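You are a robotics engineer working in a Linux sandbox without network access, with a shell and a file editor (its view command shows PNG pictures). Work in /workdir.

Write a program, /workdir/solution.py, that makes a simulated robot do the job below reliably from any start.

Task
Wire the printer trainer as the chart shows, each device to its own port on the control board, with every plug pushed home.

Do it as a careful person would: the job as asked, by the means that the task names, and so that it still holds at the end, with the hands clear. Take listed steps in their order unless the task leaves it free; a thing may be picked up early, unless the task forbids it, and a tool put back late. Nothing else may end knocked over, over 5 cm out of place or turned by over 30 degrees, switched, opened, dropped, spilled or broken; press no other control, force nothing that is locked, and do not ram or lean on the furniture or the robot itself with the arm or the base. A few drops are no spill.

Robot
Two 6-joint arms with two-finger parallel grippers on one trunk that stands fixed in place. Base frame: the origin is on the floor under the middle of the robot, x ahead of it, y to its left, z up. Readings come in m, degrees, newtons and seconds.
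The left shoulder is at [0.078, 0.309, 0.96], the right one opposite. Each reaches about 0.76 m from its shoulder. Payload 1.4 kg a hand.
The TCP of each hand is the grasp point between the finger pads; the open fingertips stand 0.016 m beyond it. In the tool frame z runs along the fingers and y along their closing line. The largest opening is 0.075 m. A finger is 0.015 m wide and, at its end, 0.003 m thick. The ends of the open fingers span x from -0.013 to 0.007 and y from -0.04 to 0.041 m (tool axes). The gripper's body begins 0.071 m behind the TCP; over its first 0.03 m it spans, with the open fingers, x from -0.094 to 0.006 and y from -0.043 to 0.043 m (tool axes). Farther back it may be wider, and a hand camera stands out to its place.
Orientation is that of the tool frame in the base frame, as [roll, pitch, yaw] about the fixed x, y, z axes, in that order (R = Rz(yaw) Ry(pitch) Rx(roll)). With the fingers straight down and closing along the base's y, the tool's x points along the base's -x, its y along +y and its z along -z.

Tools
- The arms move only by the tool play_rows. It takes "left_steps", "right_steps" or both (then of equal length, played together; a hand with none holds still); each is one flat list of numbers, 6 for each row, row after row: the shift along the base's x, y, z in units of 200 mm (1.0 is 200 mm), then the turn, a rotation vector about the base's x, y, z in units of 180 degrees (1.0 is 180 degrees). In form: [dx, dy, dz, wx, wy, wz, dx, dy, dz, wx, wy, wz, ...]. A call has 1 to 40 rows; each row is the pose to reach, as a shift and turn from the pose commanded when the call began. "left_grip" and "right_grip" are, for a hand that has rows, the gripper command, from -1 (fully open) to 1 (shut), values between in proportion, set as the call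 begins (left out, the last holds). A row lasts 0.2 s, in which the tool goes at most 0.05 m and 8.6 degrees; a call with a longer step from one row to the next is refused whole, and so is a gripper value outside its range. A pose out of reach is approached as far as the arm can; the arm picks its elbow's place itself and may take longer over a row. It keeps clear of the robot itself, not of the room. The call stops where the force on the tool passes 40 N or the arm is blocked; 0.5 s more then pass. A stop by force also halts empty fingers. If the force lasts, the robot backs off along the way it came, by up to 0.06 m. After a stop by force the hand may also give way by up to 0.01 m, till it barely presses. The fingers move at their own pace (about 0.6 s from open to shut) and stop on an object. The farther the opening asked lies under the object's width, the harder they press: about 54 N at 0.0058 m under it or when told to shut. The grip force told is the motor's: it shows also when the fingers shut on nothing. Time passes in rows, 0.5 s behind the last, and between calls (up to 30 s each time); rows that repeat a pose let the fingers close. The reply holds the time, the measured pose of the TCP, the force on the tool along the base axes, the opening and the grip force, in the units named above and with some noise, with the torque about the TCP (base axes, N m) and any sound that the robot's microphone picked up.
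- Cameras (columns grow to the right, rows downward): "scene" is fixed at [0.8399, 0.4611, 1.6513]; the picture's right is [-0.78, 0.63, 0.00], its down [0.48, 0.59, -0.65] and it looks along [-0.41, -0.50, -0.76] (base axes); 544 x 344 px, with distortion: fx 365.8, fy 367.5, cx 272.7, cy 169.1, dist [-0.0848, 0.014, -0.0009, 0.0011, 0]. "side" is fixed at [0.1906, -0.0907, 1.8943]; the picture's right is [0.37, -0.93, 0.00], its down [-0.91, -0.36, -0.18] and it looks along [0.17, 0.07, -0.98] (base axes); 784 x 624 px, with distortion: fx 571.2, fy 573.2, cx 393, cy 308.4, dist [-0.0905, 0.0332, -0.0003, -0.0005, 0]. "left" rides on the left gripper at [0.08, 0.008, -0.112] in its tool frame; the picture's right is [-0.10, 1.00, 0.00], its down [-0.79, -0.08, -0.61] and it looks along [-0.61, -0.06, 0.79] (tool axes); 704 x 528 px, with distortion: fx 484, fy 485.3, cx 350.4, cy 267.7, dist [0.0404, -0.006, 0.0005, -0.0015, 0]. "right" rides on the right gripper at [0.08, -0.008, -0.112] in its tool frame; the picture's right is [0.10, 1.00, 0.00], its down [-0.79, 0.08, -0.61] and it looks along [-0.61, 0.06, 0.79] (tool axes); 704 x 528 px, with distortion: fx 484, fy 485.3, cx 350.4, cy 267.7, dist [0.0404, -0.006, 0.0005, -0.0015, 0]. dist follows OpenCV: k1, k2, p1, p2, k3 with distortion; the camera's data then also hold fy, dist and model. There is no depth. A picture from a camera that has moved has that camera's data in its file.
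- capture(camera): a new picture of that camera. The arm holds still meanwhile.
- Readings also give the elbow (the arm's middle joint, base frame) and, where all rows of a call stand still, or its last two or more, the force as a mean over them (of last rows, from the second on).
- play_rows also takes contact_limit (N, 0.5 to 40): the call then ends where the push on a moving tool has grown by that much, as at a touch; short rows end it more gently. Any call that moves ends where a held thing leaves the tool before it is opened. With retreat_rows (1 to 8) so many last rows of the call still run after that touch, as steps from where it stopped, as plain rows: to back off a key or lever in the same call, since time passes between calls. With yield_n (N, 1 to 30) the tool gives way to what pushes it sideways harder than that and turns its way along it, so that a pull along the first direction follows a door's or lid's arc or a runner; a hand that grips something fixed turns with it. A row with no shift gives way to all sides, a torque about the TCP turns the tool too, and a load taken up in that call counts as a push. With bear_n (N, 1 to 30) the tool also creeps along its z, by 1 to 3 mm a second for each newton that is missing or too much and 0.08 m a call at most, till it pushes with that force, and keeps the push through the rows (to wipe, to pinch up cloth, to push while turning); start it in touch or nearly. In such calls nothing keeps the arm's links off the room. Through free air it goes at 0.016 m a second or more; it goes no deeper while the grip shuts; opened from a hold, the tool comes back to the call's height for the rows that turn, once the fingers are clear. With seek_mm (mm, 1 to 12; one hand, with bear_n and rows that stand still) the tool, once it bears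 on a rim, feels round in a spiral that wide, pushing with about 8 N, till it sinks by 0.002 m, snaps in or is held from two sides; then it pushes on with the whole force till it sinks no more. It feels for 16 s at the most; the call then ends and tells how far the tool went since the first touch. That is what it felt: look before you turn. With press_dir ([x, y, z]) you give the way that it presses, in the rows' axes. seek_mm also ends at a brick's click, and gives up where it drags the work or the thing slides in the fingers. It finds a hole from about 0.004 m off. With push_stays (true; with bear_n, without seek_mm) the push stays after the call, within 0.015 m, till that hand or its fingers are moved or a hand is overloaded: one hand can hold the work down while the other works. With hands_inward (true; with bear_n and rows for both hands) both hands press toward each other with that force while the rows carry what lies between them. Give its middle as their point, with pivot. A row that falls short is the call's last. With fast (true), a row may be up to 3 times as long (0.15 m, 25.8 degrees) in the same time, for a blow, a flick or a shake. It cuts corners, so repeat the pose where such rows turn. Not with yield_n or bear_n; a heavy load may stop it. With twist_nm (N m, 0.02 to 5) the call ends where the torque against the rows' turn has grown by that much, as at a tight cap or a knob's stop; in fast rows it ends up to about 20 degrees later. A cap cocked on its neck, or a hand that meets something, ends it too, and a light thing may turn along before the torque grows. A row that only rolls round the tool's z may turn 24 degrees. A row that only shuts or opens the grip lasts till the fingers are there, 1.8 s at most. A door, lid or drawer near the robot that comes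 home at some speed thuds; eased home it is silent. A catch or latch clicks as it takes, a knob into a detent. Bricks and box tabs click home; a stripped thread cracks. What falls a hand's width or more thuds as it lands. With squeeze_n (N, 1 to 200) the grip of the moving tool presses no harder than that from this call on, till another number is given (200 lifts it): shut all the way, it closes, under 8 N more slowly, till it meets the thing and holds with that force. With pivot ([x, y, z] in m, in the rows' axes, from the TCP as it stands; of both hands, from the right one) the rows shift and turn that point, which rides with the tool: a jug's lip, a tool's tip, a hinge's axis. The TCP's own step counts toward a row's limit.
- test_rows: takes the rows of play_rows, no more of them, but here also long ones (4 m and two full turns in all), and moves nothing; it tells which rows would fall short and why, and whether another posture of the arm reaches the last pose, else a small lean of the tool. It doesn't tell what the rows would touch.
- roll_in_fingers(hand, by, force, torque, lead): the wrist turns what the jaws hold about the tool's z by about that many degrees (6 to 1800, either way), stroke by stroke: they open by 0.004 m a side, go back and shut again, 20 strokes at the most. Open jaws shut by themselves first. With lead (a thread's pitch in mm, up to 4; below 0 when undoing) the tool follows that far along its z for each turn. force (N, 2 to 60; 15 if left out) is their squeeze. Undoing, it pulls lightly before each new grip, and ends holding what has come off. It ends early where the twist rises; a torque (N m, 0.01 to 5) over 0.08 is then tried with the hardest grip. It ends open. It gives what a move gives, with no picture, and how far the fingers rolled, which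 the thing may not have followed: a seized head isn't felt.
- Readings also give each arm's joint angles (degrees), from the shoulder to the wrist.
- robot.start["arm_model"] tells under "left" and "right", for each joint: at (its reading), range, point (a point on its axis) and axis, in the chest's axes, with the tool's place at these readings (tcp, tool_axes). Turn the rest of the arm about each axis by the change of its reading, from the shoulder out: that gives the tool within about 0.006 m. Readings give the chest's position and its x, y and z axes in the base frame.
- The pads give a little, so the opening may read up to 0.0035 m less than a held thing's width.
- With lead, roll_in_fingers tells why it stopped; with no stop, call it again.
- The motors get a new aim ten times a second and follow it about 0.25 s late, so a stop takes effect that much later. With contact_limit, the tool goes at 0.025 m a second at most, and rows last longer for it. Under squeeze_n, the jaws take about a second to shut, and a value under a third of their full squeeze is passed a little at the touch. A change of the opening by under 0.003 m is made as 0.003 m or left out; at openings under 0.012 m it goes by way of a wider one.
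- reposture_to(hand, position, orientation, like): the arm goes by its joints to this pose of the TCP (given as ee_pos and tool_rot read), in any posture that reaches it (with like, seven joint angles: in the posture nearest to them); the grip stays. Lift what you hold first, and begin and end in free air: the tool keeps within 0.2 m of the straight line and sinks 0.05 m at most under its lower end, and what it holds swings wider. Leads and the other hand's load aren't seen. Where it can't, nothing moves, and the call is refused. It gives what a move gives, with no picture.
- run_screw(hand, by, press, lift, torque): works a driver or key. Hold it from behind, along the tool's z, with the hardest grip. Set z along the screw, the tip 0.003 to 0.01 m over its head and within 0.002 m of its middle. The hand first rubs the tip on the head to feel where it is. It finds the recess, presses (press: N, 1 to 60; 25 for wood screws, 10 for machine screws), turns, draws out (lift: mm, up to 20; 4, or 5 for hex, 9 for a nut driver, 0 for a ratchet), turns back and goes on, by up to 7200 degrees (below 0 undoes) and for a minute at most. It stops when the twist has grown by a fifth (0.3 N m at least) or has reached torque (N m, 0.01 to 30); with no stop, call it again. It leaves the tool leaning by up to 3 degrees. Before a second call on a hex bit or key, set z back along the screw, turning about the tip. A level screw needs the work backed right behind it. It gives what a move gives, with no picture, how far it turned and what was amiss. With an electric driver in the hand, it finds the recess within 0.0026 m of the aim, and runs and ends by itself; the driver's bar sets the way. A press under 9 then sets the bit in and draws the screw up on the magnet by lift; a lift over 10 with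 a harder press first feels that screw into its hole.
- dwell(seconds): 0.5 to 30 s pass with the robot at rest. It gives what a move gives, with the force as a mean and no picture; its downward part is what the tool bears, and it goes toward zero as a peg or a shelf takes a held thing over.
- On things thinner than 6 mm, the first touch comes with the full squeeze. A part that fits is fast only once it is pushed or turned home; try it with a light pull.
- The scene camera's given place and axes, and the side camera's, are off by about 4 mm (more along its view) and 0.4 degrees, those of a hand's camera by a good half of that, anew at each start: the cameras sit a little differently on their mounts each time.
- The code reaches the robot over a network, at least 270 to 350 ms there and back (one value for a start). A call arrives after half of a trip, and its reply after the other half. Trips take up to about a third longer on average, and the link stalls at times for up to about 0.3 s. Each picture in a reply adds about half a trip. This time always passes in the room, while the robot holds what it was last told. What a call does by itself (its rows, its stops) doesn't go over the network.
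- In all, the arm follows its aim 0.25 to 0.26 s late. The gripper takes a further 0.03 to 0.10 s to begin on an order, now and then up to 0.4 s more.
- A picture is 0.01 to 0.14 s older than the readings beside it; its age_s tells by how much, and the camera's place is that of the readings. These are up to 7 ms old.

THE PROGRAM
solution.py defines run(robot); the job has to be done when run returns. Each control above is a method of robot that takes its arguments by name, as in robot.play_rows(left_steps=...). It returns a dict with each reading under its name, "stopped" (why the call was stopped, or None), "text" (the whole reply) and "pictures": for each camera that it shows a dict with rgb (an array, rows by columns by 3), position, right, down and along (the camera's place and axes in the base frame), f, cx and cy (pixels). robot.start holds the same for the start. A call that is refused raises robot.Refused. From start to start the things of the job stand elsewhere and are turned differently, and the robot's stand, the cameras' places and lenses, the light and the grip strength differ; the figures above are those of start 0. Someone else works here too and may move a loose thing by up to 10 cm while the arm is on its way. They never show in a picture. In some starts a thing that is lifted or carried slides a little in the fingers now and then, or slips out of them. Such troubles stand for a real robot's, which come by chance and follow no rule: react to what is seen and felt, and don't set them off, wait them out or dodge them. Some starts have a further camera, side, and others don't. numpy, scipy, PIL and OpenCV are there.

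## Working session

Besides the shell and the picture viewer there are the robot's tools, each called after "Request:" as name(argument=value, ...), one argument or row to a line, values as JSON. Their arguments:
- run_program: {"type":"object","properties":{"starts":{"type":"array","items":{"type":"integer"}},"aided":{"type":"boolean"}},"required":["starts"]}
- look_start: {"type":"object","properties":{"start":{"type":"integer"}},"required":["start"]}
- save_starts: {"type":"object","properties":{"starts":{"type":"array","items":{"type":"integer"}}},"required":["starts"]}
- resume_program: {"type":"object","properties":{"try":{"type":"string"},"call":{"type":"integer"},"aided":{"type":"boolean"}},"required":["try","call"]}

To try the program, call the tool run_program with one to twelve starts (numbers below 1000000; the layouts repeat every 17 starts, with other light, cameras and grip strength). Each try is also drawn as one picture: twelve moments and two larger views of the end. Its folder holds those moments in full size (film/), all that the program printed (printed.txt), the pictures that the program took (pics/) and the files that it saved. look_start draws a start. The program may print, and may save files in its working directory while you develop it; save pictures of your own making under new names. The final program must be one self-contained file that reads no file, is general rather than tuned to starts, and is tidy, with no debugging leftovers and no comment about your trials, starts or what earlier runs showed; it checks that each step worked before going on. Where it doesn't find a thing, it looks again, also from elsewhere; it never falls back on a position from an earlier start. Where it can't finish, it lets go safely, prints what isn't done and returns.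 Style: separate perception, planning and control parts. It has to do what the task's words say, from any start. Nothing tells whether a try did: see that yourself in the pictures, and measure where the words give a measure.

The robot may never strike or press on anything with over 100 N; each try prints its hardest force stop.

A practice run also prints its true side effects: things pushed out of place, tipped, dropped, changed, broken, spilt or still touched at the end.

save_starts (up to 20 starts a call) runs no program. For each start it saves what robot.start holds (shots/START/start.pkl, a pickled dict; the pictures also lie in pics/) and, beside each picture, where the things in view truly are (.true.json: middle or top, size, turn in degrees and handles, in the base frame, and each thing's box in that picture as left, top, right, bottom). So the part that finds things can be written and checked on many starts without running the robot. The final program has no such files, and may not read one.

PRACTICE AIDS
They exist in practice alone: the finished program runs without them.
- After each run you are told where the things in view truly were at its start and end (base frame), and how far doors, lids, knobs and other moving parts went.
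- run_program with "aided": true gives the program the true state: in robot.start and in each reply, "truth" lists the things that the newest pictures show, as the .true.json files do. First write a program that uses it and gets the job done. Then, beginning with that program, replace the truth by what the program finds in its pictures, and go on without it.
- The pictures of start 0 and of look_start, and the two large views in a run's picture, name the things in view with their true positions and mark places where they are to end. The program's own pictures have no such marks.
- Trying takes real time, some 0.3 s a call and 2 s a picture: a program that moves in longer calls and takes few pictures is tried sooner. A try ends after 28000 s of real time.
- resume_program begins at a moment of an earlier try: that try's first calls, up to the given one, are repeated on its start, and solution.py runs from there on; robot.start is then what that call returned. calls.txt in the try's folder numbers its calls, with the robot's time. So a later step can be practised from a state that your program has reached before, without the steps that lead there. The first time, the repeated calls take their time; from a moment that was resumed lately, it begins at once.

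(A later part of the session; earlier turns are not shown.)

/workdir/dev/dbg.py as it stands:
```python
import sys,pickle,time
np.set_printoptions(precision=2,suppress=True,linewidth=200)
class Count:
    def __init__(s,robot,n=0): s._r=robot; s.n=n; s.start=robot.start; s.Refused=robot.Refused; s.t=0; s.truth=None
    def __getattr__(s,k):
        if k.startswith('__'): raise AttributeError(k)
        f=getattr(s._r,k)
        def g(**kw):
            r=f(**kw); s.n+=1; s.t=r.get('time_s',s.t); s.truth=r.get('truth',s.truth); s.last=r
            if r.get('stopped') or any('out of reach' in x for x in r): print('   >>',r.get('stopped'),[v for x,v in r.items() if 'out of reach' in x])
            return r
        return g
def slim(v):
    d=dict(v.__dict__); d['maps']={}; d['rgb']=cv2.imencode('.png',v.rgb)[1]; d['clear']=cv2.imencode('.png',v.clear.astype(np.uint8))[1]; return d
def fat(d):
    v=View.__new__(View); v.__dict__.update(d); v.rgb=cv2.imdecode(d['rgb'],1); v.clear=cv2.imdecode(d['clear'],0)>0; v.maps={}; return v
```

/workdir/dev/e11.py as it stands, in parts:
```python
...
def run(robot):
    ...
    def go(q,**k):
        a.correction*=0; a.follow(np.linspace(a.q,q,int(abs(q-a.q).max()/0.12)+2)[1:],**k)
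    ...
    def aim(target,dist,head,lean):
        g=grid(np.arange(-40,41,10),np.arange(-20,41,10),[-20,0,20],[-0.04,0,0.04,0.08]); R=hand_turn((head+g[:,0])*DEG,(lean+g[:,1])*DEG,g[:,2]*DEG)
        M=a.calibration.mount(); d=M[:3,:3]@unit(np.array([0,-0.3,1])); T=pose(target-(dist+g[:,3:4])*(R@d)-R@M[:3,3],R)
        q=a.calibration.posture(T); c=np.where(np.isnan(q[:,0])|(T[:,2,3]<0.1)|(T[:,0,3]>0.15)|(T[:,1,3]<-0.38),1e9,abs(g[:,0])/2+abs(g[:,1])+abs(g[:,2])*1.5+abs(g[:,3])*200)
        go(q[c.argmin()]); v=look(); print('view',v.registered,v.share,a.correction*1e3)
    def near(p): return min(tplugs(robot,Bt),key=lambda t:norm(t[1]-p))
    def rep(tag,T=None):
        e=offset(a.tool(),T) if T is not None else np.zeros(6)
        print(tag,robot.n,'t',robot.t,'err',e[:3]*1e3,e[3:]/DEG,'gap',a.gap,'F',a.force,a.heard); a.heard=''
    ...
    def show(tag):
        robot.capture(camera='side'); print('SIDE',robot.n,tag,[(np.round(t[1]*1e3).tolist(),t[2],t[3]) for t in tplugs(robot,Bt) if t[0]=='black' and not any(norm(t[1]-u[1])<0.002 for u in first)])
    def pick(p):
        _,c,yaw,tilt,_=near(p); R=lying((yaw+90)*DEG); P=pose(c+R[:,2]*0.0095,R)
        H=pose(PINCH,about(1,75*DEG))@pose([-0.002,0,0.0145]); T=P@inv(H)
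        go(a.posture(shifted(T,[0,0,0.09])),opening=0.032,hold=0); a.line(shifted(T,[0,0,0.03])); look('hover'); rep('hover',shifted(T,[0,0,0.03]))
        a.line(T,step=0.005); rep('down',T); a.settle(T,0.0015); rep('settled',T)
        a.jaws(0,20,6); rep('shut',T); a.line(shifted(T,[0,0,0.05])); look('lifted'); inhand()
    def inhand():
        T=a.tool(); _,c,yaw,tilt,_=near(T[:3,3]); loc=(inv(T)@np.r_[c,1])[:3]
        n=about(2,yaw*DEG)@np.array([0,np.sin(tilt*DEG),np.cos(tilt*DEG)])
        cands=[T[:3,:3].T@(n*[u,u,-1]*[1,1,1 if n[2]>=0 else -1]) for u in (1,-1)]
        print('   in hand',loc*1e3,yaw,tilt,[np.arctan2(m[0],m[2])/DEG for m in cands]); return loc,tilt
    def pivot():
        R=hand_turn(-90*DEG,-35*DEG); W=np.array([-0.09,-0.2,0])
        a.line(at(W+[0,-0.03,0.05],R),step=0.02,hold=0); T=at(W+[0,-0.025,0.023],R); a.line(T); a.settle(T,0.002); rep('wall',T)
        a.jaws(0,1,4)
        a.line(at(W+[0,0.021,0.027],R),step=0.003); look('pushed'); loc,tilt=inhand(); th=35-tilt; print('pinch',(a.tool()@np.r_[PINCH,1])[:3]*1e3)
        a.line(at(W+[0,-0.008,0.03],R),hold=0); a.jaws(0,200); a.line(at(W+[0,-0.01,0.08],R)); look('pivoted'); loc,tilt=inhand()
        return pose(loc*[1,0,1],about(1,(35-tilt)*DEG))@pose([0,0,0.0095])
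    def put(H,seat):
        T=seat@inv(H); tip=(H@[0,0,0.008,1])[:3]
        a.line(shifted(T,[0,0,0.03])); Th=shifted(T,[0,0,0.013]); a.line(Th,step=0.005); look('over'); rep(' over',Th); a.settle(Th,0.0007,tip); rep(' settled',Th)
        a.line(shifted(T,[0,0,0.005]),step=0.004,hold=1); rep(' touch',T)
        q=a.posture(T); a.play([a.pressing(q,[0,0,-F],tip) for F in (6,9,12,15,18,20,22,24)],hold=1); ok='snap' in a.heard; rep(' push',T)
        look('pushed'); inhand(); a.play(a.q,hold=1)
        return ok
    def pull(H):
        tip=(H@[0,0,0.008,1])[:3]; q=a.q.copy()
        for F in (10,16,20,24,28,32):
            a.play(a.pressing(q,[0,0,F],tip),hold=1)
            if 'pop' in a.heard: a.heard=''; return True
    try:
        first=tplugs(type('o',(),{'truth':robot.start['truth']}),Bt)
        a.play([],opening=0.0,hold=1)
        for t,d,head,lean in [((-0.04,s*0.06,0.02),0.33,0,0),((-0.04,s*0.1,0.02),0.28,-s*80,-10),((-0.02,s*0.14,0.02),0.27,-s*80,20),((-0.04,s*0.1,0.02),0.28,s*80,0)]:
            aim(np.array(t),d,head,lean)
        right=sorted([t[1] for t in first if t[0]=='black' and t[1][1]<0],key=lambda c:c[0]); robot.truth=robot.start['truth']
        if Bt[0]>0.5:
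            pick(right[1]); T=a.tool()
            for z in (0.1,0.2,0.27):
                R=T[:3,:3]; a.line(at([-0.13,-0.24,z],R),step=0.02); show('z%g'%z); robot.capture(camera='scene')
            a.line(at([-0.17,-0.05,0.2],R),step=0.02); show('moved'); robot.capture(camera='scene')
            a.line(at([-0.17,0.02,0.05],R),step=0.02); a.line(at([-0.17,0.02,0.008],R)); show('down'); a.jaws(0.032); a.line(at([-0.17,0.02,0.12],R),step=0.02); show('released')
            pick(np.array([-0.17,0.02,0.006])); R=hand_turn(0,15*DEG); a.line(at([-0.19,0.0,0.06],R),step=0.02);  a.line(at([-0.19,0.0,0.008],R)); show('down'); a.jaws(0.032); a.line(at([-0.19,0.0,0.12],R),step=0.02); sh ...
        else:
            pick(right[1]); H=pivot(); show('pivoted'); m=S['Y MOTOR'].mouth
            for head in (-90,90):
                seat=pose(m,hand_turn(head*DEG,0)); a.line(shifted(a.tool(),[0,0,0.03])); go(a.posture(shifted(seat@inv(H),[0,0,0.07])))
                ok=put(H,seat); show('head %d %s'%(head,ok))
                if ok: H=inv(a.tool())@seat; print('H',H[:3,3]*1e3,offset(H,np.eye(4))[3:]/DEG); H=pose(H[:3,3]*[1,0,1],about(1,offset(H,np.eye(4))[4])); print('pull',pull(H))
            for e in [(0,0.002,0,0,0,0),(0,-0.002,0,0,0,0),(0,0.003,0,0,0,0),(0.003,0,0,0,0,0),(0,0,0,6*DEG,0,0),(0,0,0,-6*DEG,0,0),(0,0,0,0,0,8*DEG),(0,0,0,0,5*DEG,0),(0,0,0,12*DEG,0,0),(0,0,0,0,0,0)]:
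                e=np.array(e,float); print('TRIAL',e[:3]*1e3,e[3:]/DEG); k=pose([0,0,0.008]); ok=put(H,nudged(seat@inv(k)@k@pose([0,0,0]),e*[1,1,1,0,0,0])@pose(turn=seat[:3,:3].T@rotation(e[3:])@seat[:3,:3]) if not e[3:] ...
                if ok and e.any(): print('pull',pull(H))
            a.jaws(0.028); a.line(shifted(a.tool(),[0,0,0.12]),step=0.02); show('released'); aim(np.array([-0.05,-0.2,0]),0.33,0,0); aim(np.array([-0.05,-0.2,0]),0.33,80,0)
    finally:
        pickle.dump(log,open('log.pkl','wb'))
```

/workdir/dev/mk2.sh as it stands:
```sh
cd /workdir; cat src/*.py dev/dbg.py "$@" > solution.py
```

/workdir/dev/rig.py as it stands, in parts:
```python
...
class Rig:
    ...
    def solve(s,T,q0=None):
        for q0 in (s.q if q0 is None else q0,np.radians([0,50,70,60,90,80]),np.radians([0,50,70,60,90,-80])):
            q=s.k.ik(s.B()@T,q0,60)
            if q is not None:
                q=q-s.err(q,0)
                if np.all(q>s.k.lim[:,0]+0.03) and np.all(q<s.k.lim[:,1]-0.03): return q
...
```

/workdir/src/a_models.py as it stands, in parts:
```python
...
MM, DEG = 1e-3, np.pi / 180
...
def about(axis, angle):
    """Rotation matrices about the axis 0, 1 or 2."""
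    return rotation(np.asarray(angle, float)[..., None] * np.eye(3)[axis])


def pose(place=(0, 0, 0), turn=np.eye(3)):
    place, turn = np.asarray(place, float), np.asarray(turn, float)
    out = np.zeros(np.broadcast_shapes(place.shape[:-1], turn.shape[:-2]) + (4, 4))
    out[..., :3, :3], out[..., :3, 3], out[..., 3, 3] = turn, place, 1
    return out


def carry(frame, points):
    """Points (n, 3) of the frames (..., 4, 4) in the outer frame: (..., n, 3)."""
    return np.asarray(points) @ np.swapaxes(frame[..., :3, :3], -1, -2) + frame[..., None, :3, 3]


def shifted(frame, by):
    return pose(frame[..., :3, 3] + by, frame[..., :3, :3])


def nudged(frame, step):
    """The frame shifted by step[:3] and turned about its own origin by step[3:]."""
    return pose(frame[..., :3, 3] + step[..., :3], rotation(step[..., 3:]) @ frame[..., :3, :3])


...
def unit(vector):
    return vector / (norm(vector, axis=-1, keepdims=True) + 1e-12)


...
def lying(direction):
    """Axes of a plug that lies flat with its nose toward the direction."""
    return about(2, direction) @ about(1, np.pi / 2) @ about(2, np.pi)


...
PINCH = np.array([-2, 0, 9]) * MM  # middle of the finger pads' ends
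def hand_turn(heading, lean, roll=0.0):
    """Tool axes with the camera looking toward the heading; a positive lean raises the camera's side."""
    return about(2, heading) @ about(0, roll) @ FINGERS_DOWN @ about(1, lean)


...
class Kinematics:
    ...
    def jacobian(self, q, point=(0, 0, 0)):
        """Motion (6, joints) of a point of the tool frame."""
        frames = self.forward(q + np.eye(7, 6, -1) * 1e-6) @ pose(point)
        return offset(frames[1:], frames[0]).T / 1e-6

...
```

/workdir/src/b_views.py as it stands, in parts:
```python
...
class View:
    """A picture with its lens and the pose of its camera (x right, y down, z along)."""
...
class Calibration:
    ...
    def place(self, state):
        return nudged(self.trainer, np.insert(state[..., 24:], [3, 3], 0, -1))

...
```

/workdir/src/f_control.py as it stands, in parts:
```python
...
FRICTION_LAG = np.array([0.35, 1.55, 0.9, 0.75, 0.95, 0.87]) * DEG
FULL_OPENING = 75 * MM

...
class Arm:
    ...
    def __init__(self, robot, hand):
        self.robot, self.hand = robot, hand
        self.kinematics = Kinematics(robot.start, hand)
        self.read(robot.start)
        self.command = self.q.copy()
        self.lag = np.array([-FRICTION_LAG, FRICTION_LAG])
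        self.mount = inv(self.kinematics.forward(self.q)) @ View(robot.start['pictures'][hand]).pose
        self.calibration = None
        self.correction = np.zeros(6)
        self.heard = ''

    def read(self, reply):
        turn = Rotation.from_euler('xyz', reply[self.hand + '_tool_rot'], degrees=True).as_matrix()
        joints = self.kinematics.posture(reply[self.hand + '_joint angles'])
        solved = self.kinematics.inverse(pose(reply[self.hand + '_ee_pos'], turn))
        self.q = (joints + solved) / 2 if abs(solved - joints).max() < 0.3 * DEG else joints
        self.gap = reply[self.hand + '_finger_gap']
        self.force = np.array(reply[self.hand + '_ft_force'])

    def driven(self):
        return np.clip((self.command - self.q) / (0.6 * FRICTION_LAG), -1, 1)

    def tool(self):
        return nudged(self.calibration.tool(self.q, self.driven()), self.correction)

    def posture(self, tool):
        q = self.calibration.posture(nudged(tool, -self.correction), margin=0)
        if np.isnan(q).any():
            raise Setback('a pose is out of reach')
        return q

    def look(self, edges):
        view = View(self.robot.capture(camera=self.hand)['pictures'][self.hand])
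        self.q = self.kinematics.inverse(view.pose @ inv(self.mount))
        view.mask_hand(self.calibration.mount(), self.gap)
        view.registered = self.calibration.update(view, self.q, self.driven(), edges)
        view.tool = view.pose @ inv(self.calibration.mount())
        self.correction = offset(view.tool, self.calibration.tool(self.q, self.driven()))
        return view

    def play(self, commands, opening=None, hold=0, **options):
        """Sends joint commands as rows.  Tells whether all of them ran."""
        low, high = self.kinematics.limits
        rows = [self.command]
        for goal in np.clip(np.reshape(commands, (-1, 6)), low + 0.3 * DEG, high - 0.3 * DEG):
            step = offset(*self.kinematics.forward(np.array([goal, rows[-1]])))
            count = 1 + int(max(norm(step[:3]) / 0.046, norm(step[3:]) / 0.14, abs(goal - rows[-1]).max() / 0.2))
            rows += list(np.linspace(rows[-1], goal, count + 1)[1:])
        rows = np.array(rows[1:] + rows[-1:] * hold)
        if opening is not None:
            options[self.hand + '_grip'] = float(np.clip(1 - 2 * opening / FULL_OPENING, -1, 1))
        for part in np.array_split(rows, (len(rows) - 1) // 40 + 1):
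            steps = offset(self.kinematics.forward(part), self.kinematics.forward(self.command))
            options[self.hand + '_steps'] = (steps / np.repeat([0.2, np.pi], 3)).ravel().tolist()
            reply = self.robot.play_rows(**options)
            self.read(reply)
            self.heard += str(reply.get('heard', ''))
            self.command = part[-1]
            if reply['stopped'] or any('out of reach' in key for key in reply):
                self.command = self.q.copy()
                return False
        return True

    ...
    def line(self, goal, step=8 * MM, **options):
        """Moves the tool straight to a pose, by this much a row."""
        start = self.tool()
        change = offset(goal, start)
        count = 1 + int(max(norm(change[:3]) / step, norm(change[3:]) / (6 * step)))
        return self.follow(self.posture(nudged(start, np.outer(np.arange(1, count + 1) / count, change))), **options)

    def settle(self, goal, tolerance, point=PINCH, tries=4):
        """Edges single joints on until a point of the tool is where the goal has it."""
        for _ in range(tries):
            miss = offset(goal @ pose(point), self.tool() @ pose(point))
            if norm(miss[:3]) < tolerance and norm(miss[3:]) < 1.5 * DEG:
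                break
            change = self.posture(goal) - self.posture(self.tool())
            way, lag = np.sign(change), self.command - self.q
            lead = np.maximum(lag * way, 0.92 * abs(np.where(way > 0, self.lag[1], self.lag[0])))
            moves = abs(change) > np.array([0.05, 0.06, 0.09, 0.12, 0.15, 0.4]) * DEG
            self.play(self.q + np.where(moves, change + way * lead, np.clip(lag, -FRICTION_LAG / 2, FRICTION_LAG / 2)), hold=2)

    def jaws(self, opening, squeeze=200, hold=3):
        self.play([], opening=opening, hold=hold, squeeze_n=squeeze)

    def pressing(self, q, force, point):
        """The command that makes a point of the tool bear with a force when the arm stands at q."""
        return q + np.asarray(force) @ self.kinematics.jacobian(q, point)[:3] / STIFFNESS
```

View /tmp/m.png

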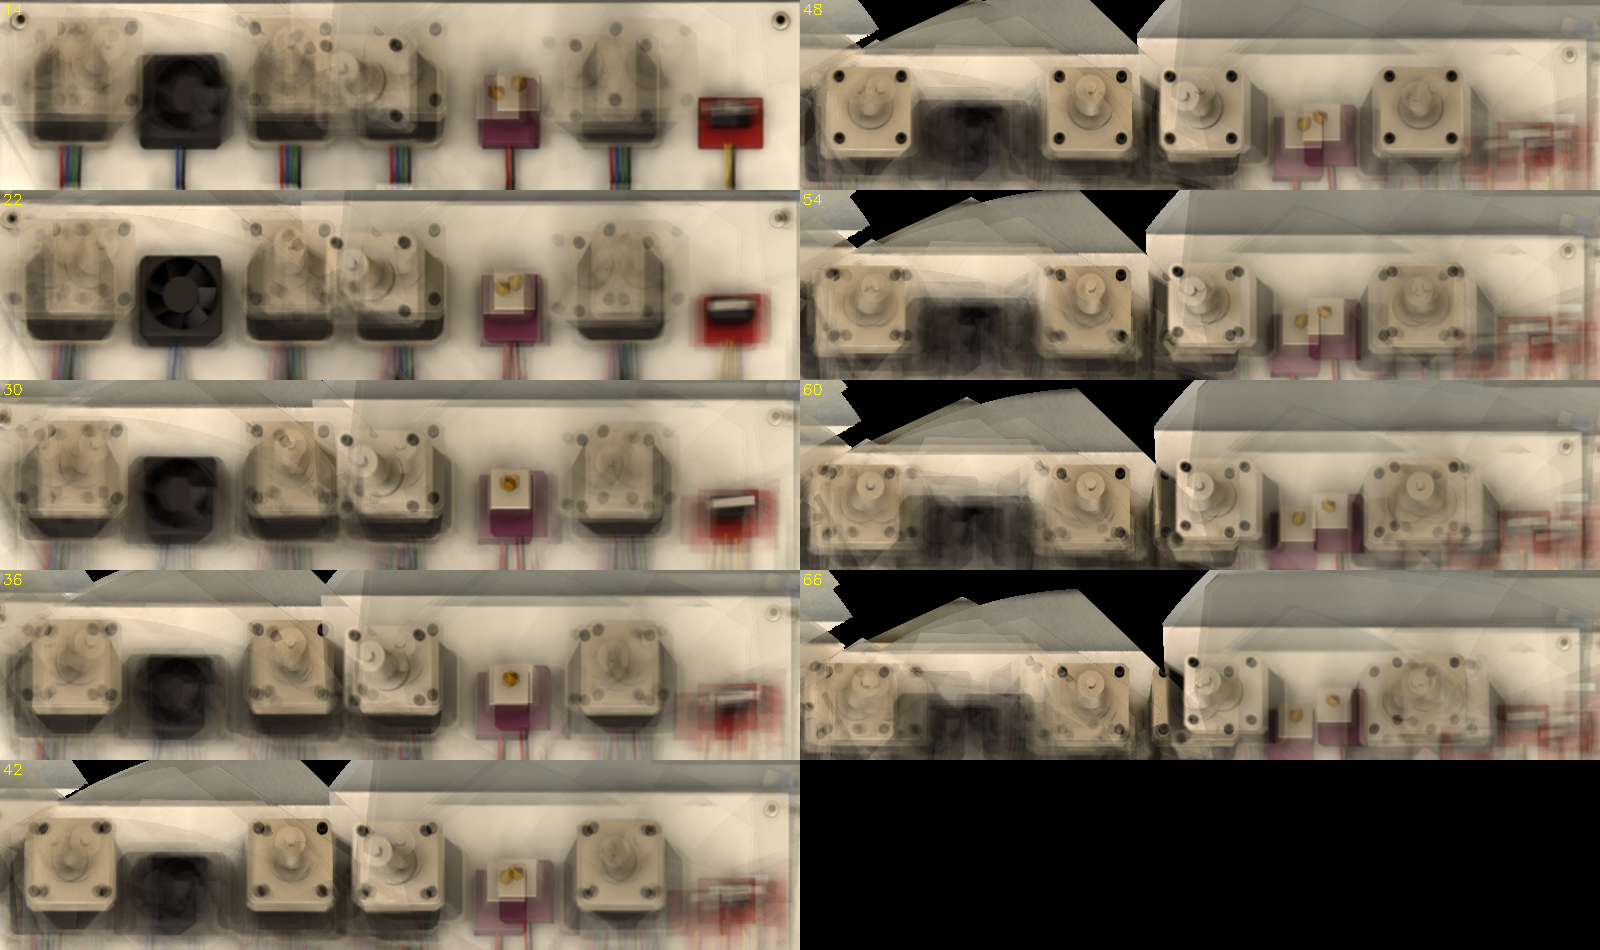

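View /tmp/m2.png

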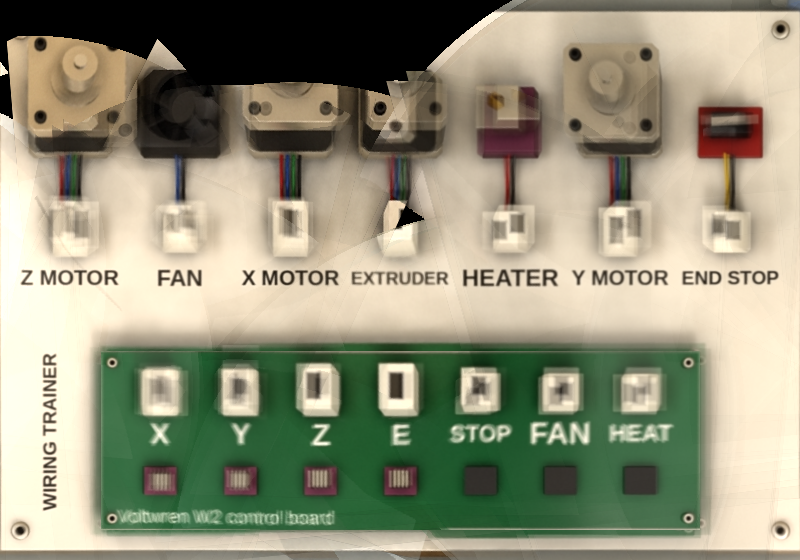

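```bash
cd /workdir && python3 - <<'E'
p='src/f_control.py'; s=open(p).read()
i=s.index('    def settle('); j=s.index('    def jaws(')
s=s[:i]+'''    def relax(self):
        """Takes the lead out of the command, so that no joint creeps on."""
        self.play(self.q + 0.3 * np.clip(self.command - self.q, -FRICTION_LAG, FRICTION_LAG))

    def landing(self, point, place):
        """Turns of the shoulder and the two wrist joints that bring a point of the tool to a place."""
        q = self.q.copy()
        for _ in range(3):
            at = carry(nudged(self.calibration.tool(q, self.driven()), self.correction), [point])[0]
            q[[1, 3, 4]] += np.linalg.solve(self.kinematics.jacobian(q, point)[:3, [1, 3, 4]], place - at)
        return q - self.q

    def line_up(self, point, place, tolerance=0.4 * MM, tries=5):
        """Trims the wrist until a dip of the shoulder alone lands a point of the tool on a place.

        The big joints stick and jump by millimetres; the wrist's short levers make finer steps.
        """
        for _ in range(tries):
            change = self.landing(point, place) * [0, 0, 0, 1, 1, 0]
            change *= abs(change) * WRIST_LEVER > tolerance
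            if not change.any():
                break
            way, goal = np.sign(change), self.q + change
            lead = np.where(way > 0, self.lag[1], self.lag[0]) * abs(way)
            rest = np.where(way != 0, goal + 0.4 * lead, self.command)
            self.play([np.where(way != 0, goal + lead, rest)] * 4 + [rest])
            print('      trim',change[3:5]/DEG,(self.q-goal)[3:5]/DEG,lead[3:5]/DEG)
            for j in np.flatnonzero(way):
                self.lag[int(way[j] > 0), j] += 0.6 * np.clip(goal[j] - self.q[j], -0.3 * DEG, 0.3 * DEG)

'''+s[j:]
s=s.replace("FULL_OPENING = 75 * MM","WRIST_LEVER = 0.22\nFULL_OPENING = 75 * MM")
s=s.replace('''        view = View(self.robot.capture(camera=self.hand)['pictures'][self.hand])
''','''        reply = self.robot.capture(camera=self.hand)
        self.read(reply)
        view = View(reply['pictures'][self.hand])
''').replace("            self.heard += str(reply.get('heard', ''))\n","").replace("        self.force = np.array(reply[self.hand + '_ft_force'])\n","        self.force = np.array(reply[self.hand + '_ft_force'])\n        self.heard += str(reply.get('heard', ''))\n").replace("        self.heard = ''\n","").replace("        self.read(robot.start)\n","        self.heard = ''\n        self.read(robot.start)\n")
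open(p,'w').write(s)
s=open('dev/e11.py').read()
i=s.index('    def pick(p):'); j=s.index('    def inhand():')
s=s[:i]+'''    def pick(p):
        _,c,yaw,tilt,_=near(p); R=lying((yaw+90)*DEG); P=pose(c+R[:,2]*0.0095,R)
        H=pose(PINCH,about(1,75*DEG))@pose([-0.001,0,0.013]); T=P@inv(H)
        a.line(shifted(a.tool(),[0,0,max(0,0.15-a.tool()[2,3])]),step=0.02,hold=0); go(a.posture(shifted(T,[0,0,0.09])),opening=0.032,hold=0); a.line(shifted(T,[0,0,0.03])); look('hover'); rep('hover',shifted(T,[0,0,0.03]))
        a.line(shifted(T,[0,0,-0.002]),step=0.005); rep('down',T); a.relax()
        a.jaws(0,20,6); rep('shut',T); a.line(shifted(T,[0,0,0.05])); look('lifted'); inhand()
'''+s[j:]
s=s.replace("a.line(T); a.settle(T,0.002); rep('wall',T)","a.line(T); rep('wall',T)")
i=s.index('    def put(H,seat):'); j=s.index('    def pull(H):')
s=s[:i]+'''    def put(H,seat,tries=5,e=np.zeros(3)):
        for k in range(tries):
            T=seat@inv(H); tip=(H@[0,0,0.008,1])[:3]
            a.line(shifted(T,[0,0,0.03]),hold=0); Th=shifted(T,[0,0,0.014]); a.line(Th,step=0.005); a.relax(); look('over'); rep(' over',Th)
            c=near(T[:3,3])[1]; H=pose((inv(a.tool())@np.r_[c,1])[:3]+H[:3,2]*0.0095,H[:3,:3]) if k==0 and not e.any() else H; tip=(H@[0,0,0.008,1])[:3]
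            m=seat[:3,3]+e; a.line_up(tip,m); d=a.landing(tip,m); print('   left',d/DEG)
            c=a.command.copy(); q=a.q+d*[0,1,0,0,0,0]; c[1]=q[1]+a.lag[1,1]+0.4*DEG
            a.play(np.linspace(a.command,c,4)[1:],hold=2); print('   touch',(carry(a.tool(),[tip])[0]-m)*1e3,(near(m)[1]-seat[:3,3])*1e3,a.force)
            q=a.q.copy(); a.play([a.pressing(q,[0,0,-F],tip) for F in (6,9,12,15,18,20,22,24,26,28)],hold=1); print('   push',(carry(a.tool(),[tip])[0]-m)*1e3,a.force)
            look('pushed'); ok='snap' in a.heard; a.heard=''; err=near(m)[1]-seat[:3,3]; print('   OK' if ok else '   MISS',err*1e3); a.play(a.q,hold=1)
            if ok: return inv(a.tool())@seat
            H=H@pose(seat[:3,:3].T@((err-e)*[1,1,0]))
'''+s[j:]
i=s.index('        if Bt[0]>0.5:'); j=s.index('    finally:')
s=s[:i]+'''        key=(int(round(Bt[0]*100)),int(round(Bt[1]*100)))
        plan={(51,-19):[(1,'Y MOTOR',-90,[0,0,1]),(2,'port E',-90,[0,-1,0.3])],(46,-24):[(1,'Y MOTOR',-90,'key'),(2,'port E',90,[0,0,1])],(41,-24):[(0,'port E',-90,[0,0,1]),(2,'Y MOTOR',-90,[0,-1,0.3])],
              (41,-19):[(1,'port E',90,[-1,0,0.3]),(2,'Y MOTOR',-90,[-1,0,0.3])],(46,-14):[(0,'port E',90,[0,0,1]),(2,'Y MOTOR',-90,[0,1,0.3])]}[key]
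        for i,name,head,way in plan:
            robot.truth=robot.start['truth']; pick(right[i]); H=pivot(); m=S[name].mouth
            for head in ([head] if way!='key' else [head,-head]):
                seat=pose(m,hand_turn(head*DEG,0)); go(a.posture(shifted(seat@inv(H),[0,0,0.07])))
                H2=put(H,seat)
                if way=='key' and H2 is not None:
                    H=pose(H2[:3,3],H[:3,:3]); print('pull',pull(H))
                    if head==90:
                        for e in [(0,1,0),(0,-1,0),(1.5,0,0),(-1.5,0,0),(0,2,0),(0,-2,0),(0.01,0,0)]:
                            print('TRIAL',e); ok=put(H,seat,1,np.array(e)*MM) is not None
                            if ok and e[0]!=0.01: pull(H)
                    else: a.line(shifted(a.tool(),[0,0,0.05]))
            if way=='key': way=[0,0,1]
            show('seated'); a.jaws(0.024); a.line(shifted(a.tool(),[0,0,0.035]),step=0.01,hold=0)
            for d in (0.12,0.09,0.06,0.03):
                try: a.line(shifted(a.tool(),unit(np.array(way,float))*d),step=0.015); break
                except Setback: pass
            show('drawn'); a.jaws(0.05); go(a.q-[0,0.35,0,0,0,0]); a.jaws(0); aim(m*[1,1,0],0.36,0,0); show('released'); aim(m*[1,1,0],0.36,60,0)
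'''+s[j:]
open('dev/e13.py','w').write(s)
E
sh dev/mk2.sh dev/e13.py
```

```text
(no output)
```

Request:
run_program(
  starts=[0,4,2,8,11],
  aided=true,
)

```text
start 0: the program crashed; ended at 5 s after 3 calls; force stops 0; side effects: none; picture: runs/017_start0/film.png
truly, at the start (base frame, m): black lead middle [0.337, 0.077, 0.743]; black plug middle [0.322, -0.02, 0.746], turned -177.0 degrees; black plug middle [0.362, -0.018, 0.746], turned -177.0 degrees; black lead middle [0.347, -0.504, 0.743]; black plug middle [0.368, -0.407, 0.746], turned -23.0 degrees; black plug middle [0.405, -0.423, 0.746], turned -23.0 degrees; black lead middle [0.469, 0.168, 0.743]; black plug middle [0.435, 0.076, 0.746], turned 171.0 degrees; black plug middle [0.474, 0.069, 0.746], turned 171.0 degrees; black lead middle [0.491, -0.567, 0.744]; black plug middle [0.472, -0.47, 0.746], turned 0.0 degrees; black plug middle [0.512, -0.47, 0.746], turned 0.0 degrees; yellow lead middle [0.568, 0.162, 0.743]; yellow plug middle [0.515, 0.079, 0.746], turned 159.0 degrees; yellow plug middle [0.552, 0.065, 0.746], turned 159.0 degrees; blue lead middle [0.535, -0.504, 0.743]
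truly, at the end (base frame, m): black lead middle [0.337, 0.077, 0.743]; black plug middle [0.322, -0.02, 0.746], turned -177.0 degrees; black plug middle [0.362, -0.018, 0.746], turned -177.0 degrees; black lead middle [0.347, -0.504, 0.743]; black plug middle [0.368, -0.407, 0.746], turned -23.0 degrees; black plug middle [0.405, -0.423, 0.746], turned -23.0 degrees; black lead middle [0.469, 0.168, 0.743]; black plug middle [0.435, 0.076, 0.746], turned 171.0 degrees; black plug middle [0.474, 0.069, 0.746], turned 171.0 degrees; black lead middle [0.491, -0.567, 0.744]; black plug middle [0.472, -0.47, 0.746], turned 0.0 degrees; black plug middle [0.512, -0.47, 0.746], turned 0.0 degrees; yellow lead middle [0.568, 0.162, 0.743]; yellow plug middle [0.515, 0.079, 0.746], turned 159.0 degrees; yellow plug middle [0.552, 0.065, 0.746], turned 159.0 degrees; blue lead middle [0.535, -0.504, 0.743]
Traceback (most recent call last):
  File "solution.py", line 710, in run
    aim(np.array(t),d,head,lean)
    ~~~^^^^^^^^^^^^^^^^^^^^^^^^^
  File "solution.py", line 663, in aim
    go(q[c.argmin()]); v=look(); print('view',v.registered,v.share,a.correction*1e3)
                         ~~~~^^
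  File "solution.py", line 658, in look
    v=a.look(edges); log.append((tag,slim(v),robot.truth,a.calibration.mount(),a.gap)); return v
  File "solution.py", line 533, in look
    self.read(reply)
    ~~~~~~~~~^^^^^^^
  File "solution.py", line 511, in read
    turn = Rotation.from_euler('xyz', reply[self.hand + '_tool_rot'], degrees=True).as_matrix()
                                      ~~~~~^^^^^^^^^^^^^^^^^^^^^^^^^
KeyError: 'right_tool_rot'

start 4: the program crashed; ended at 4 s after 3 calls; force stops 0; side effects: none; picture: runs/017_start4/film.png
truly, at the start (base frame, m): black lead middle [0.287, 0.069, 0.743]; black plug middle [0.297, -0.029, 0.746], turned -162.0 degrees; black plug middle [0.336, -0.016, 0.746], turned -162.0 degrees; black lead middle [0.404, -0.57, 0.743]; black plug middle [0.345, -0.491, 0.746], turned 25.0 degrees; black plug middle [0.381, -0.474, 0.746], turned 25.0 degrees; black lead middle [0.36, 0.148, 0.743]; black plug middle [0.367, 0.05, 0.746], turned -164.0 degrees; black plug middle [0.406, 0.06, 0.746], turned -164.0 degrees; black lead middle [0.472, -0.567, 0.743]; black plug middle [0.435, -0.475, 0.746], turned 10.0 degrees; black plug middle [0.474, -0.468, 0.746], turned 10.0 degrees; yellow lead middle [0.454, 0.145, 0.743]; yellow plug middle [0.471, 0.048, 0.746], turned -158.0 degrees; yellow plug middle [0.508, 0.063, 0.746], turned -158.0 degrees; blue lead middle [0.557, -0.557, 0.743]
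truly, at the end (base frame, m): black lead middle [0.287, 0.069, 0.743]; black plug middle [0.297, -0.029, 0.746], turned -162.0 degrees; black plug middle [0.336, -0.016, 0.746], turned -162.0 degrees; black lead middle [0.404, -0.57, 0.743]; black plug middle [0.345, -0.491, 0.746], turned 25.0 degrees; black plug middle [0.381, -0.474, 0.746], turned 25.0 degrees; black lead middle [0.36, 0.148, 0.743]; black plug middle [0.367, 0.05, 0.746], turned -164.0 degrees; black plug middle [0.406, 0.06, 0.746], turned -164.0 degrees; black lead middle [0.472, -0.567, 0.743]; black plug middle [0.435, -0.475, 0.746], turned 10.0 degrees; black plug middle [0.474, -0.468, 0.746], turned 10.0 degrees; yellow lead middle [0.454, 0.145, 0.743]; yellow plug middle [0.471, 0.048, 0.746], turned -158.0 degrees; yellow plug middle [0.508, 0.063, 0.746], turned -158.0 degrees; blue lead middle [0.557, -0.557, 0.743]
Traceback (most recent call last):
  File "solution.py", line 710, in run
    aim(np.array(t),d,head,lean)
    ~~~^^^^^^^^^^^^^^^^^^^^^^^^^
  File "solution.py", line 663, in aim
    go(q[c.argmin()]); v=look(); print('view',v.registered,v.share,a.correction*1e3)
                         ~~~~^^
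  File "solution.py", line 658, in look
    v=a.look(edges); log.append((tag,slim(v),robot.truth,a.calibration.mount(),a.gap)); return v
  File "solution.py", line 533, in look
    self.read(reply)
    ~~~~~~~~~^^^^^^^
  File "solution.py", line 511, in read
    turn = Rotation.from_euler('xyz', reply[self.hand + '_tool_rot'], degrees=True).as_matrix()
                                      ~~~~~^^^^^^^^^^^^^^^^^^^^^^^^^
KeyError: 'right_tool_rot'

start 2: the program crashed; ended at 4 s after 3 calls; force stops 0; side effects: none; picture: runs/017_start2/film.png
truly, at the start (base frame, m): black lead middle [0.285, 0.134, 0.743]; black plug middle [0.261, 0.038, 0.746], turned 178.0 degrees; black plug middle [0.301, 0.036, 0.746], turned 178.0 degrees; black lead middle [0.303, -0.628, 0.744]; black plug middle [0.293, -0.53, 0.746], turned -7.0 degrees; black plug middle [0.333, -0.532, 0.746], turned -7.0 degrees; black lead middle [0.387, 0.15, 0.744]; black plug middle [0.346, 0.06, 0.746], turned 166.0 degrees; black plug middle [0.382, 0.051, 0.746], turned 168.0 degrees; black lead middle [0.292, -0.573, 0.743]; black plug middle [0.274, -0.476, 0.746], turned -1.0 degrees; black plug middle [0.314, -0.476, 0.746], turned -1.0 degrees; yellow lead middle [0.433, 0.14, 0.744]; yellow plug middle [0.43, 0.04, 0.746], turned -172.0 degrees; yellow plug middle [0.469, 0.05, 0.746], turned -171.0 degrees; blue lead middle [0.463, -0.626, 0.743]
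truly, at the end (base frame, m): black lead middle [0.285, 0.134, 0.743]; black plug middle [0.261, 0.038, 0.746], turned 178.0 degrees; black plug middle [0.301, 0.036, 0.746], turned 178.0 degrees; black lead middle [0.303, -0.628, 0.744]; black plug middle [0.293, -0.53, 0.746], turned -7.0 degrees; black plug middle [0.333, -0.532, 0.746], turned -7.0 degrees; black lead middle [0.387, 0.15, 0.744]; black plug middle [0.346, 0.06, 0.746], turned 166.0 degrees; black plug middle [0.382, 0.051, 0.746], turned 168.0 degrees; black lead middle [0.292, -0.573, 0.743]; black plug middle [0.274, -0.476, 0.746], turned -1.0 degrees; black plug middle [0.314, -0.476, 0.746], turned -1.0 degrees; yellow lead middle [0.433, 0.14, 0.744]; yellow plug middle [0.43, 0.04, 0.746], turned -172.0 degrees; yellow plug middle [0.469, 0.05, 0.746], turned -171.0 degrees; blue lead middle [0.463, -0.626, 0.743]
Traceback (most recent call last):
  File "solution.py", line 710, in run
    aim(np.array(t),d,head,lean)
    ~~~^^^^^^^^^^^^^^^^^^^^^^^^^
  File "solution.py", line 663, in aim
    go(q[c.argmin()]); v=look(); print('view',v.registered,v.share,a.correction*1e3)
                         ~~~~^^
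  File "solution.py", line 658, in look
    v=a.look(edges); log.append((tag,slim(v),robot.truth,a.calibration.mount(),a.gap)); return v
  File "solution.py", line 533, in look
    self.read(reply)
    ~~~~~~~~~^^^^^^^
  File "solution.py", line 511, in read
    turn = Rotation.from_euler('xyz', reply[self.hand + '_tool_rot'], degrees=True).as_matrix()
                                      ~~~~~^^^^^^^^^^^^^^^^^^^^^^^^^
KeyError: 'right_tool_rot'

start 8: the program crashed; ended at 4 s after 3 calls; force stops 0; side effects: none; picture: runs/017_start8/film.png
truly, at the start (base frame, m): black lead middle [0.287, 0.216, 0.743]; black plug middle [0.267, 0.119, 0.746], turned -180.0 degrees; black plug middle [0.307, 0.119, 0.746], turned -180.0 degrees; black lead middle [0.229, -0.546, 0.743]; black plug middle [0.228, -0.447, 0.746], turned -11.0 degrees; black plug middle [0.267, -0.455, 0.746], turned -11.0 degrees; black lead middle [0.342, 0.125, 0.743]; black plug middle [0.316, 0.03, 0.746], turned 178.0 degrees; black plug middle [0.356, 0.029, 0.746], turned 178.0 degrees; black lead middle [0.428, -0.526, 0.743]; black plug middle [0.385, -0.437, 0.746], turned 14.0 degrees; black plug middle [0.424, -0.427, 0.746], turned 14.0 degrees; yellow lead middle [0.449, 0.139, 0.743]; yellow plug middle [0.398, 0.055, 0.746], turned 160.0 degrees; yellow plug middle [0.435, 0.041, 0.746], turned 160.0 degrees; blue lead middle [0.531, -0.566, 0.743]
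truly, at the end (base frame, m): black lead middle [0.287, 0.216, 0.743]; black plug middle [0.267, 0.119, 0.746], turned -180.0 degrees; black plug middle [0.307, 0.119, 0.746], turned -180.0 degrees; black lead middle [0.229, -0.546, 0.743]; black plug middle [0.228, -0.447, 0.746], turned -11.0 degrees; black plug middle [0.267, -0.455, 0.746], turned -11.0 degrees; black lead middle [0.342, 0.125, 0.743]; black plug middle [0.316, 0.03, 0.746], turned 178.0 degrees; black plug middle [0.356, 0.029, 0.746], turned 178.0 degrees; black lead middle [0.428, -0.526, 0.743]; black plug middle [0.385, -0.437, 0.746], turned 14.0 degrees; black plug middle [0.424, -0.427, 0.746], turned 14.0 degrees; yellow lead middle [0.449, 0.139, 0.743]; yellow plug middle [0.398, 0.055, 0.746], turned 160.0 degrees; yellow plug middle [0.435, 0.041, 0.746], turned 160.0 degrees; blue lead middle [0.531, -0.566, 0.743]
Traceback (most recent call last):
  File "solution.py", line 710, in run
    aim(np.array(t),d,head,lean)
    ~~~^^^^^^^^^^^^^^^^^^^^^^^^^
  File "solution.py", line 663, in aim
    go(q[c.argmin()]); v=look(); print('view',v.registered,v.share,a.correction*1e3)
                         ~~~~^^
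  File "solution.py", line 658, in look
    v=a.look(edges); log.append((tag,slim(v),robot.truth,a.calibration.mount(),a.gap)); return v
  File "solution.py", line 533, in look
    self.read(reply)
    ~~~~~~~~~^^^^^^^
  File "solution.py", line 511, in read
    turn = Rotation.from_euler('xyz', reply[self.hand + '_tool_rot'], degrees=True).as_matrix()
                                      ~~~~~^^^^^^^^^^^^^^^^^^^^^^^^^
KeyError: 'right_tool_rot'

start 11: the program crashed; ended at 4 s after 3 calls; force stops 0; side effects: none; picture: runs/017_start11/film.png
truly, at the start (base frame, m): black lead middle [0.354, 0.249, 0.743]; black plug middle [0.3, 0.167, 0.746], turned 159.0 degrees; black plug middle [0.337, 0.152, 0.746], turned 159.0 degrees; black lead middle [0.297, -0.516, 0.743]; black plug middle [0.329, -0.422, 0.746], turned -30.0 degrees; black plug middle [0.363, -0.442, 0.746], turned -30.0 degrees; black lead middle [0.316, 0.173, 0.747]; black plug middle [0.325, 0.078, 0.746], turned -165.0 degrees; black plug middle [0.364, 0.088, 0.746], turned -165.0 degrees; black lead middle [0.392, -0.46, 0.743]; black plug middle [0.396, -0.36, 0.746], turned -17.0 degrees; black plug middle [0.434, -0.371, 0.746], turned -17.0 degrees; yellow lead middle [0.442, 0.202, 0.743]; yellow plug middle [0.461, 0.106, 0.746], turned -157.0 degrees; yellow plug middle [0.498, 0.121, 0.746], turned -157.0 degrees; blue lead middle [0.594, -0.443, 0.743]
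truly, at the end (base frame, m): black lead middle [0.354, 0.249, 0.743]; black plug middle [0.3, 0.167, 0.746], turned 159.0 degrees; black plug middle [0.337, 0.152, 0.746], turned 159.0 degrees; black lead middle [0.297, -0.516, 0.743]; black plug middle [0.329, -0.422, 0.746], turned -30.0 degrees; black plug middle [0.363, -0.442, 0.746], turned -30.0 degrees; black lead middle [0.316, 0.173, 0.747]; black plug middle [0.325, 0.078, 0.746], turned -165.0 degrees; black plug middle [0.364, 0.088, 0.746], turned -165.0 degrees; black lead middle [0.392, -0.46, 0.743]; black plug middle [0.396, -0.36, 0.746], turned -17.0 degrees; black plug middle [0.434, -0.371, 0.746], turned -17.0 degrees; yellow lead middle [0.442, 0.202, 0.743]; yellow plug middle [0.461, 0.106, 0.746], turned -157.0 degrees; yellow plug middle [0.498, 0.121, 0.746], turned -157.0 degrees; blue lead middle [0.594, -0.443, 0.743]
Traceback (most recent call last):
  File "solution.py", line 710, in run
    aim(np.array(t),d,head,lean)
    ~~~^^^^^^^^^^^^^^^^^^^^^^^^^
  File "solution.py", line 663, in aim
    go(q[c.argmin()]); v=look(); print('view',v.registered,v.share,a.correction*1e3)
                         ~~~~^^
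  File "solution.py", line 658, in look
    v=a.look(edges); log.append((tag,slim(v),robot.truth,a.calibration.mount(),a.gap)); return v
  File "solution.py", line 533, in look
    self.read(reply)
    ~~~~~~~~~^^^^^^^
  File "solution.py", line 511, in read
    turn = Rotation.from_euler('xyz', reply[self.hand + '_tool_rot'], degrees=True).as_matrix()
                                      ~~~~~^^^^^^^^^^^^^^^^^^^^^^^^^
KeyError: 'right_tool_rot'
```

```bash
cd /workdir && python3 - <<'E'
p='src/f_control.py'; s=open(p).read()
s=s.replace('''        self.read(reply)
        view = View(''','''        self.heard += str(reply.get('heard', ''))
        view = View(''')
open(p,'w').write(s)
s=open('dev/e13.py').read()
s=s.replace("    finally:","    except Exception:\n        import traceback; print(traceback.format_exc())\n    finally:")
open('dev/e13.py','w').write(s)
E
sh dev/mk2.sh dev/e13.py; python3 -c "import mujoco" ; python3 -m pyflakes solution.py | head
```

```text
python3.13: No module named pyflakes
```

Request:
run_program(
  starts=[0,4,2,11],
  aided=true,
)

```text
start 0: the program ran to its end; ended at 231 s after 123 calls; force stops 0; side effects: none; picture: runs/018_start0/film.png
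truly, at the start (base frame, m): black lead middle [0.337, 0.077, 0.743]; black plug middle [0.322, -0.02, 0.746], turned -177.0 degrees; black plug middle [0.362, -0.018, 0.746], turned -177.0 degrees; black lead middle [0.347, -0.504, 0.743]; black plug middle [0.368, -0.407, 0.746], turned -23.0 degrees; black plug middle [0.405, -0.423, 0.746], turned -23.0 degrees; black lead middle [0.469, 0.168, 0.743]; black plug middle [0.435, 0.076, 0.746], turned 171.0 degrees; black plug middle [0.474, 0.069, 0.746], turned 171.0 degrees; black lead middle [0.491, -0.567, 0.744]; black plug middle [0.472, -0.47, 0.746], turned 0.0 degrees; black plug middle [0.512, -0.47, 0.746], turned 0.0 degrees; yellow lead middle [0.568, 0.162, 0.743]; yellow plug middle [0.515, 0.079, 0.746], turned 159.0 degrees; yellow plug middle [0.552, 0.065, 0.746], turned 159.0 degrees; blue lead middle [0.535, -0.504, 0.743]
truly, at the end (base frame, m): black lead middle [0.337, 0.077, 0.743]; black plug middle [0.322, -0.02, 0.746], turned -177.0 degrees; black plug middle [0.362, -0.018, 0.746], turned -177.0 degrees; black lead middle [0.492, -0.248, 0.793]; black plug middle [0.491, -0.349, 0.762], turned 7.0 degrees; black plug middle [0.533, -0.3, 0.778], turned 1.0 degrees; black lead middle [0.469, 0.168, 0.743]; black plug middle [0.435, 0.076, 0.746], turned 171.0 degrees; black plug middle [0.474, 0.069, 0.746], turned 171.0 degrees; black lead middle [0.493, -0.287, 0.83]; black plug middle [0.454, -0.19, 0.784], turned 1.0 degrees; black plug middle [0.479, -0.404, 0.75], turned -14.0 degrees; yellow lead middle [0.568, 0.162, 0.743]; yellow plug middle [0.515, 0.079, 0.746], turned 159.0 degrees; yellow plug middle [0.552, 0.065, 0.746], turned 159.0 degrees; blue lead middle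 [0.535, -0.504, 0.743]

start 4: the program ran to its end; ended at 392 s after 229 calls; force stops 1, the hardest at 40 N; side effects: none; picture: runs/018_start4/film.png
truly, at the start (base frame, m): black lead middle [0.287, 0.069, 0.743]; black plug middle [0.297, -0.029, 0.746], turned -162.0 degrees; black plug middle [0.336, -0.016, 0.746], turned -162.0 degrees; black lead middle [0.404, -0.57, 0.743]; black plug middle [0.345, -0.491, 0.746], turned 25.0 degrees; black plug middle [0.381, -0.474, 0.746], turned 25.0 degrees; black lead middle [0.36, 0.148, 0.743]; black plug middle [0.367, 0.05, 0.746], turned -164.0 degrees; black plug middle [0.406, 0.06, 0.746], turned -164.0 degrees; black lead middle [0.472, -0.567, 0.743]; black plug middle [0.435, -0.475, 0.746], turned 10.0 degrees; black plug middle [0.474, -0.468, 0.746], turned 10.0 degrees; yellow lead middle [0.454, 0.145, 0.743]; yellow plug middle [0.471, 0.048, 0.746], turned -158.0 degrees; yellow plug middle [0.508, 0.063, 0.746], turned -158.0 degrees; blue lead middle [0.557, -0.557, 0.743]
truly, at the end (base frame, m): black lead middle [0.287, 0.069, 0.743]; black plug middle [0.297, -0.029, 0.746], turned -162.0 degrees; black plug middle [0.336, -0.016, 0.746], turned -162.0 degrees; black lead middle [0.511, -0.29, 0.807]; black plug middle [0.505, -0.38, 0.763], turned 171.0 degrees; black plug middle [0.483, -0.35, 0.778], turned 180.0 degrees; black lead middle [0.36, 0.148, 0.743]; black plug middle [0.367, 0.05, 0.746], turned -164.0 degrees; black plug middle [0.406, 0.06, 0.746], turned -164.0 degrees; black lead middle [0.474, -0.289, 0.809]; black plug middle [0.404, -0.24, 0.784], turned 179.0 degrees; black plug middle [0.48, -0.431, 0.766], turned -5.0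 degrees; yellow lead middle [0.454, 0.145, 0.743]; yellow plug middle [0.471, 0.048, 0.746], turned -158.0 degrees; yellow plug middle [0.508, 0.063, 0.746], turned -158.0 degrees; blue lead middle [0.557, -0.557, 0.743]

start 2: the program ran to its end; ended at 292 s after 161 calls; force stops 1, the hardest at 40 N; side effects: none; picture: runs/018_start2/film.png
truly, at the start (base frame, m): black lead middle [0.285, 0.134, 0.743]; black plug middle [0.261, 0.038, 0.746], turned 178.0 degrees; black plug middle [0.301, 0.036, 0.746], turned 178.0 degrees; black lead middle [0.303, -0.628, 0.744]; black plug middle [0.293, -0.53, 0.746], turned -7.0 degrees; black plug middle [0.333, -0.532, 0.746], turned -7.0 degrees; black lead middle [0.387, 0.15, 0.744]; black plug middle [0.346, 0.06, 0.746], turned 166.0 degrees; black plug middle [0.382, 0.051, 0.746], turned 168.0 degrees; black lead middle [0.292, -0.573, 0.743]; black plug middle [0.274, -0.476, 0.746], turned -1.0 degrees; black plug middle [0.314, -0.476, 0.746], turned -1.0 degrees; yellow lead middle [0.433, 0.14, 0.744]; yellow plug middle [0.43, 0.04, 0.746], turned -172.0 degrees; yellow plug middle [0.469, 0.05, 0.746], turned -171.0 degrees; blue lead middle [0.463, -0.626, 0.743]
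truly, at the end (base frame, m): black lead middle [0.285, 0.134, 0.743]; black plug middle [0.261, 0.038, 0.746], turned 178.0 degrees; black plug middle [0.301, 0.036, 0.746], turned 178.0 degrees; black lead middle [0.287, -0.472, 0.748]; black plug middle [0.363, -0.401, 0.759], turned -70.0 degrees; black plug middle [0.396, -0.503, 0.746], turned -92.0 degrees; black lead middle [0.387, 0.15, 0.744]; black plug middle [0.346, 0.06, 0.746], turned 166.0 degrees; black plug middle [0.382, 0.051, 0.746], turned 168.0 degrees; black lead middle [0.351, -0.382, 0.763]; black plug middle [0.374, -0.238, 0.782], turned -30.0 degrees; black plug middle [0.456, -0.487, 0.747], turned -122.0 degrees; yellow lead middle [0.433, 0.14, 0.744]; yellow plug middle [0.43, 0.04, 0.746], turned -172.0 degrees; yellow plug middle [0.469, 0.05, 0.746], turned -171.0 degrees; blue lead middle [0.47, -0.674, 0.743]

start 11: the program ran to its end; ended at 287 s after 160 calls; force stops 0; side effects: none; picture: runs/018_start11/film.png
truly, at the start (base frame, m): black lead middle [0.354, 0.249, 0.743]; black plug middle [0.3, 0.167, 0.746], turned 159.0 degrees; black plug middle [0.337, 0.152, 0.746], turned 159.0 degrees; black lead middle [0.297, -0.516, 0.743]; black plug middle [0.329, -0.422, 0.746], turned -30.0 degrees; black plug middle [0.363, -0.442, 0.746], turned -30.0 degrees; black lead middle [0.316, 0.173, 0.747]; black plug middle [0.325, 0.078, 0.746], turned -165.0 degrees; black plug middle [0.364, 0.088, 0.746], turned -165.0 degrees; black lead middle [0.392, -0.46, 0.743]; black plug middle [0.396, -0.36, 0.746], turned -17.0 degrees; black plug middle [0.434, -0.371, 0.746], turned -17.0 degrees; yellow lead middle [0.442, 0.202, 0.743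]; yellow plug middle [0.461, 0.106, 0.746], turned -157.0 degrees; yellow plug middle [0.498, 0.121, 0.746], turned -157.0 degrees; blue lead middle [0.594, -0.443, 0.743]
truly, at the end (base frame, m): black lead middle [0.354, 0.249, 0.743]; black plug middle [0.3, 0.167, 0.746], turned 159.0 degrees; black plug middle [0.337, 0.152, 0.746], turned 159.0 degrees; black lead middle [0.392, -0.232, 0.769]; black plug middle [0.452, -0.137, 0.759], turned 39.0 degrees; black plug middle [0.401, -0.361, 0.75], turned -129.0 degrees; black lead middle [0.316, 0.173, 0.747]; black plug middle [0.325, 0.078, 0.746], turned -165.0 degrees; black plug middle [0.364, 0.088, 0.746], turned -165.0 degrees; black lead middle [0.539, -0.295, 0.817]; black plug middle [0.483, -0.25, 0.778], turned 0.0 degrees; black plug middle [0.466, -0.35, 0.753], turned 3.0 degrees; yellow lead middle [0.442, 0.202, 0.743]; yellow plug middle [0.461, 0.106, 0.746], turned -157.0 degrees; yellow plug middle [0.498, 0.121, 0.746], turned -157.0 degrees; blue lead middle [0.594, -0.443, 0.743]
```

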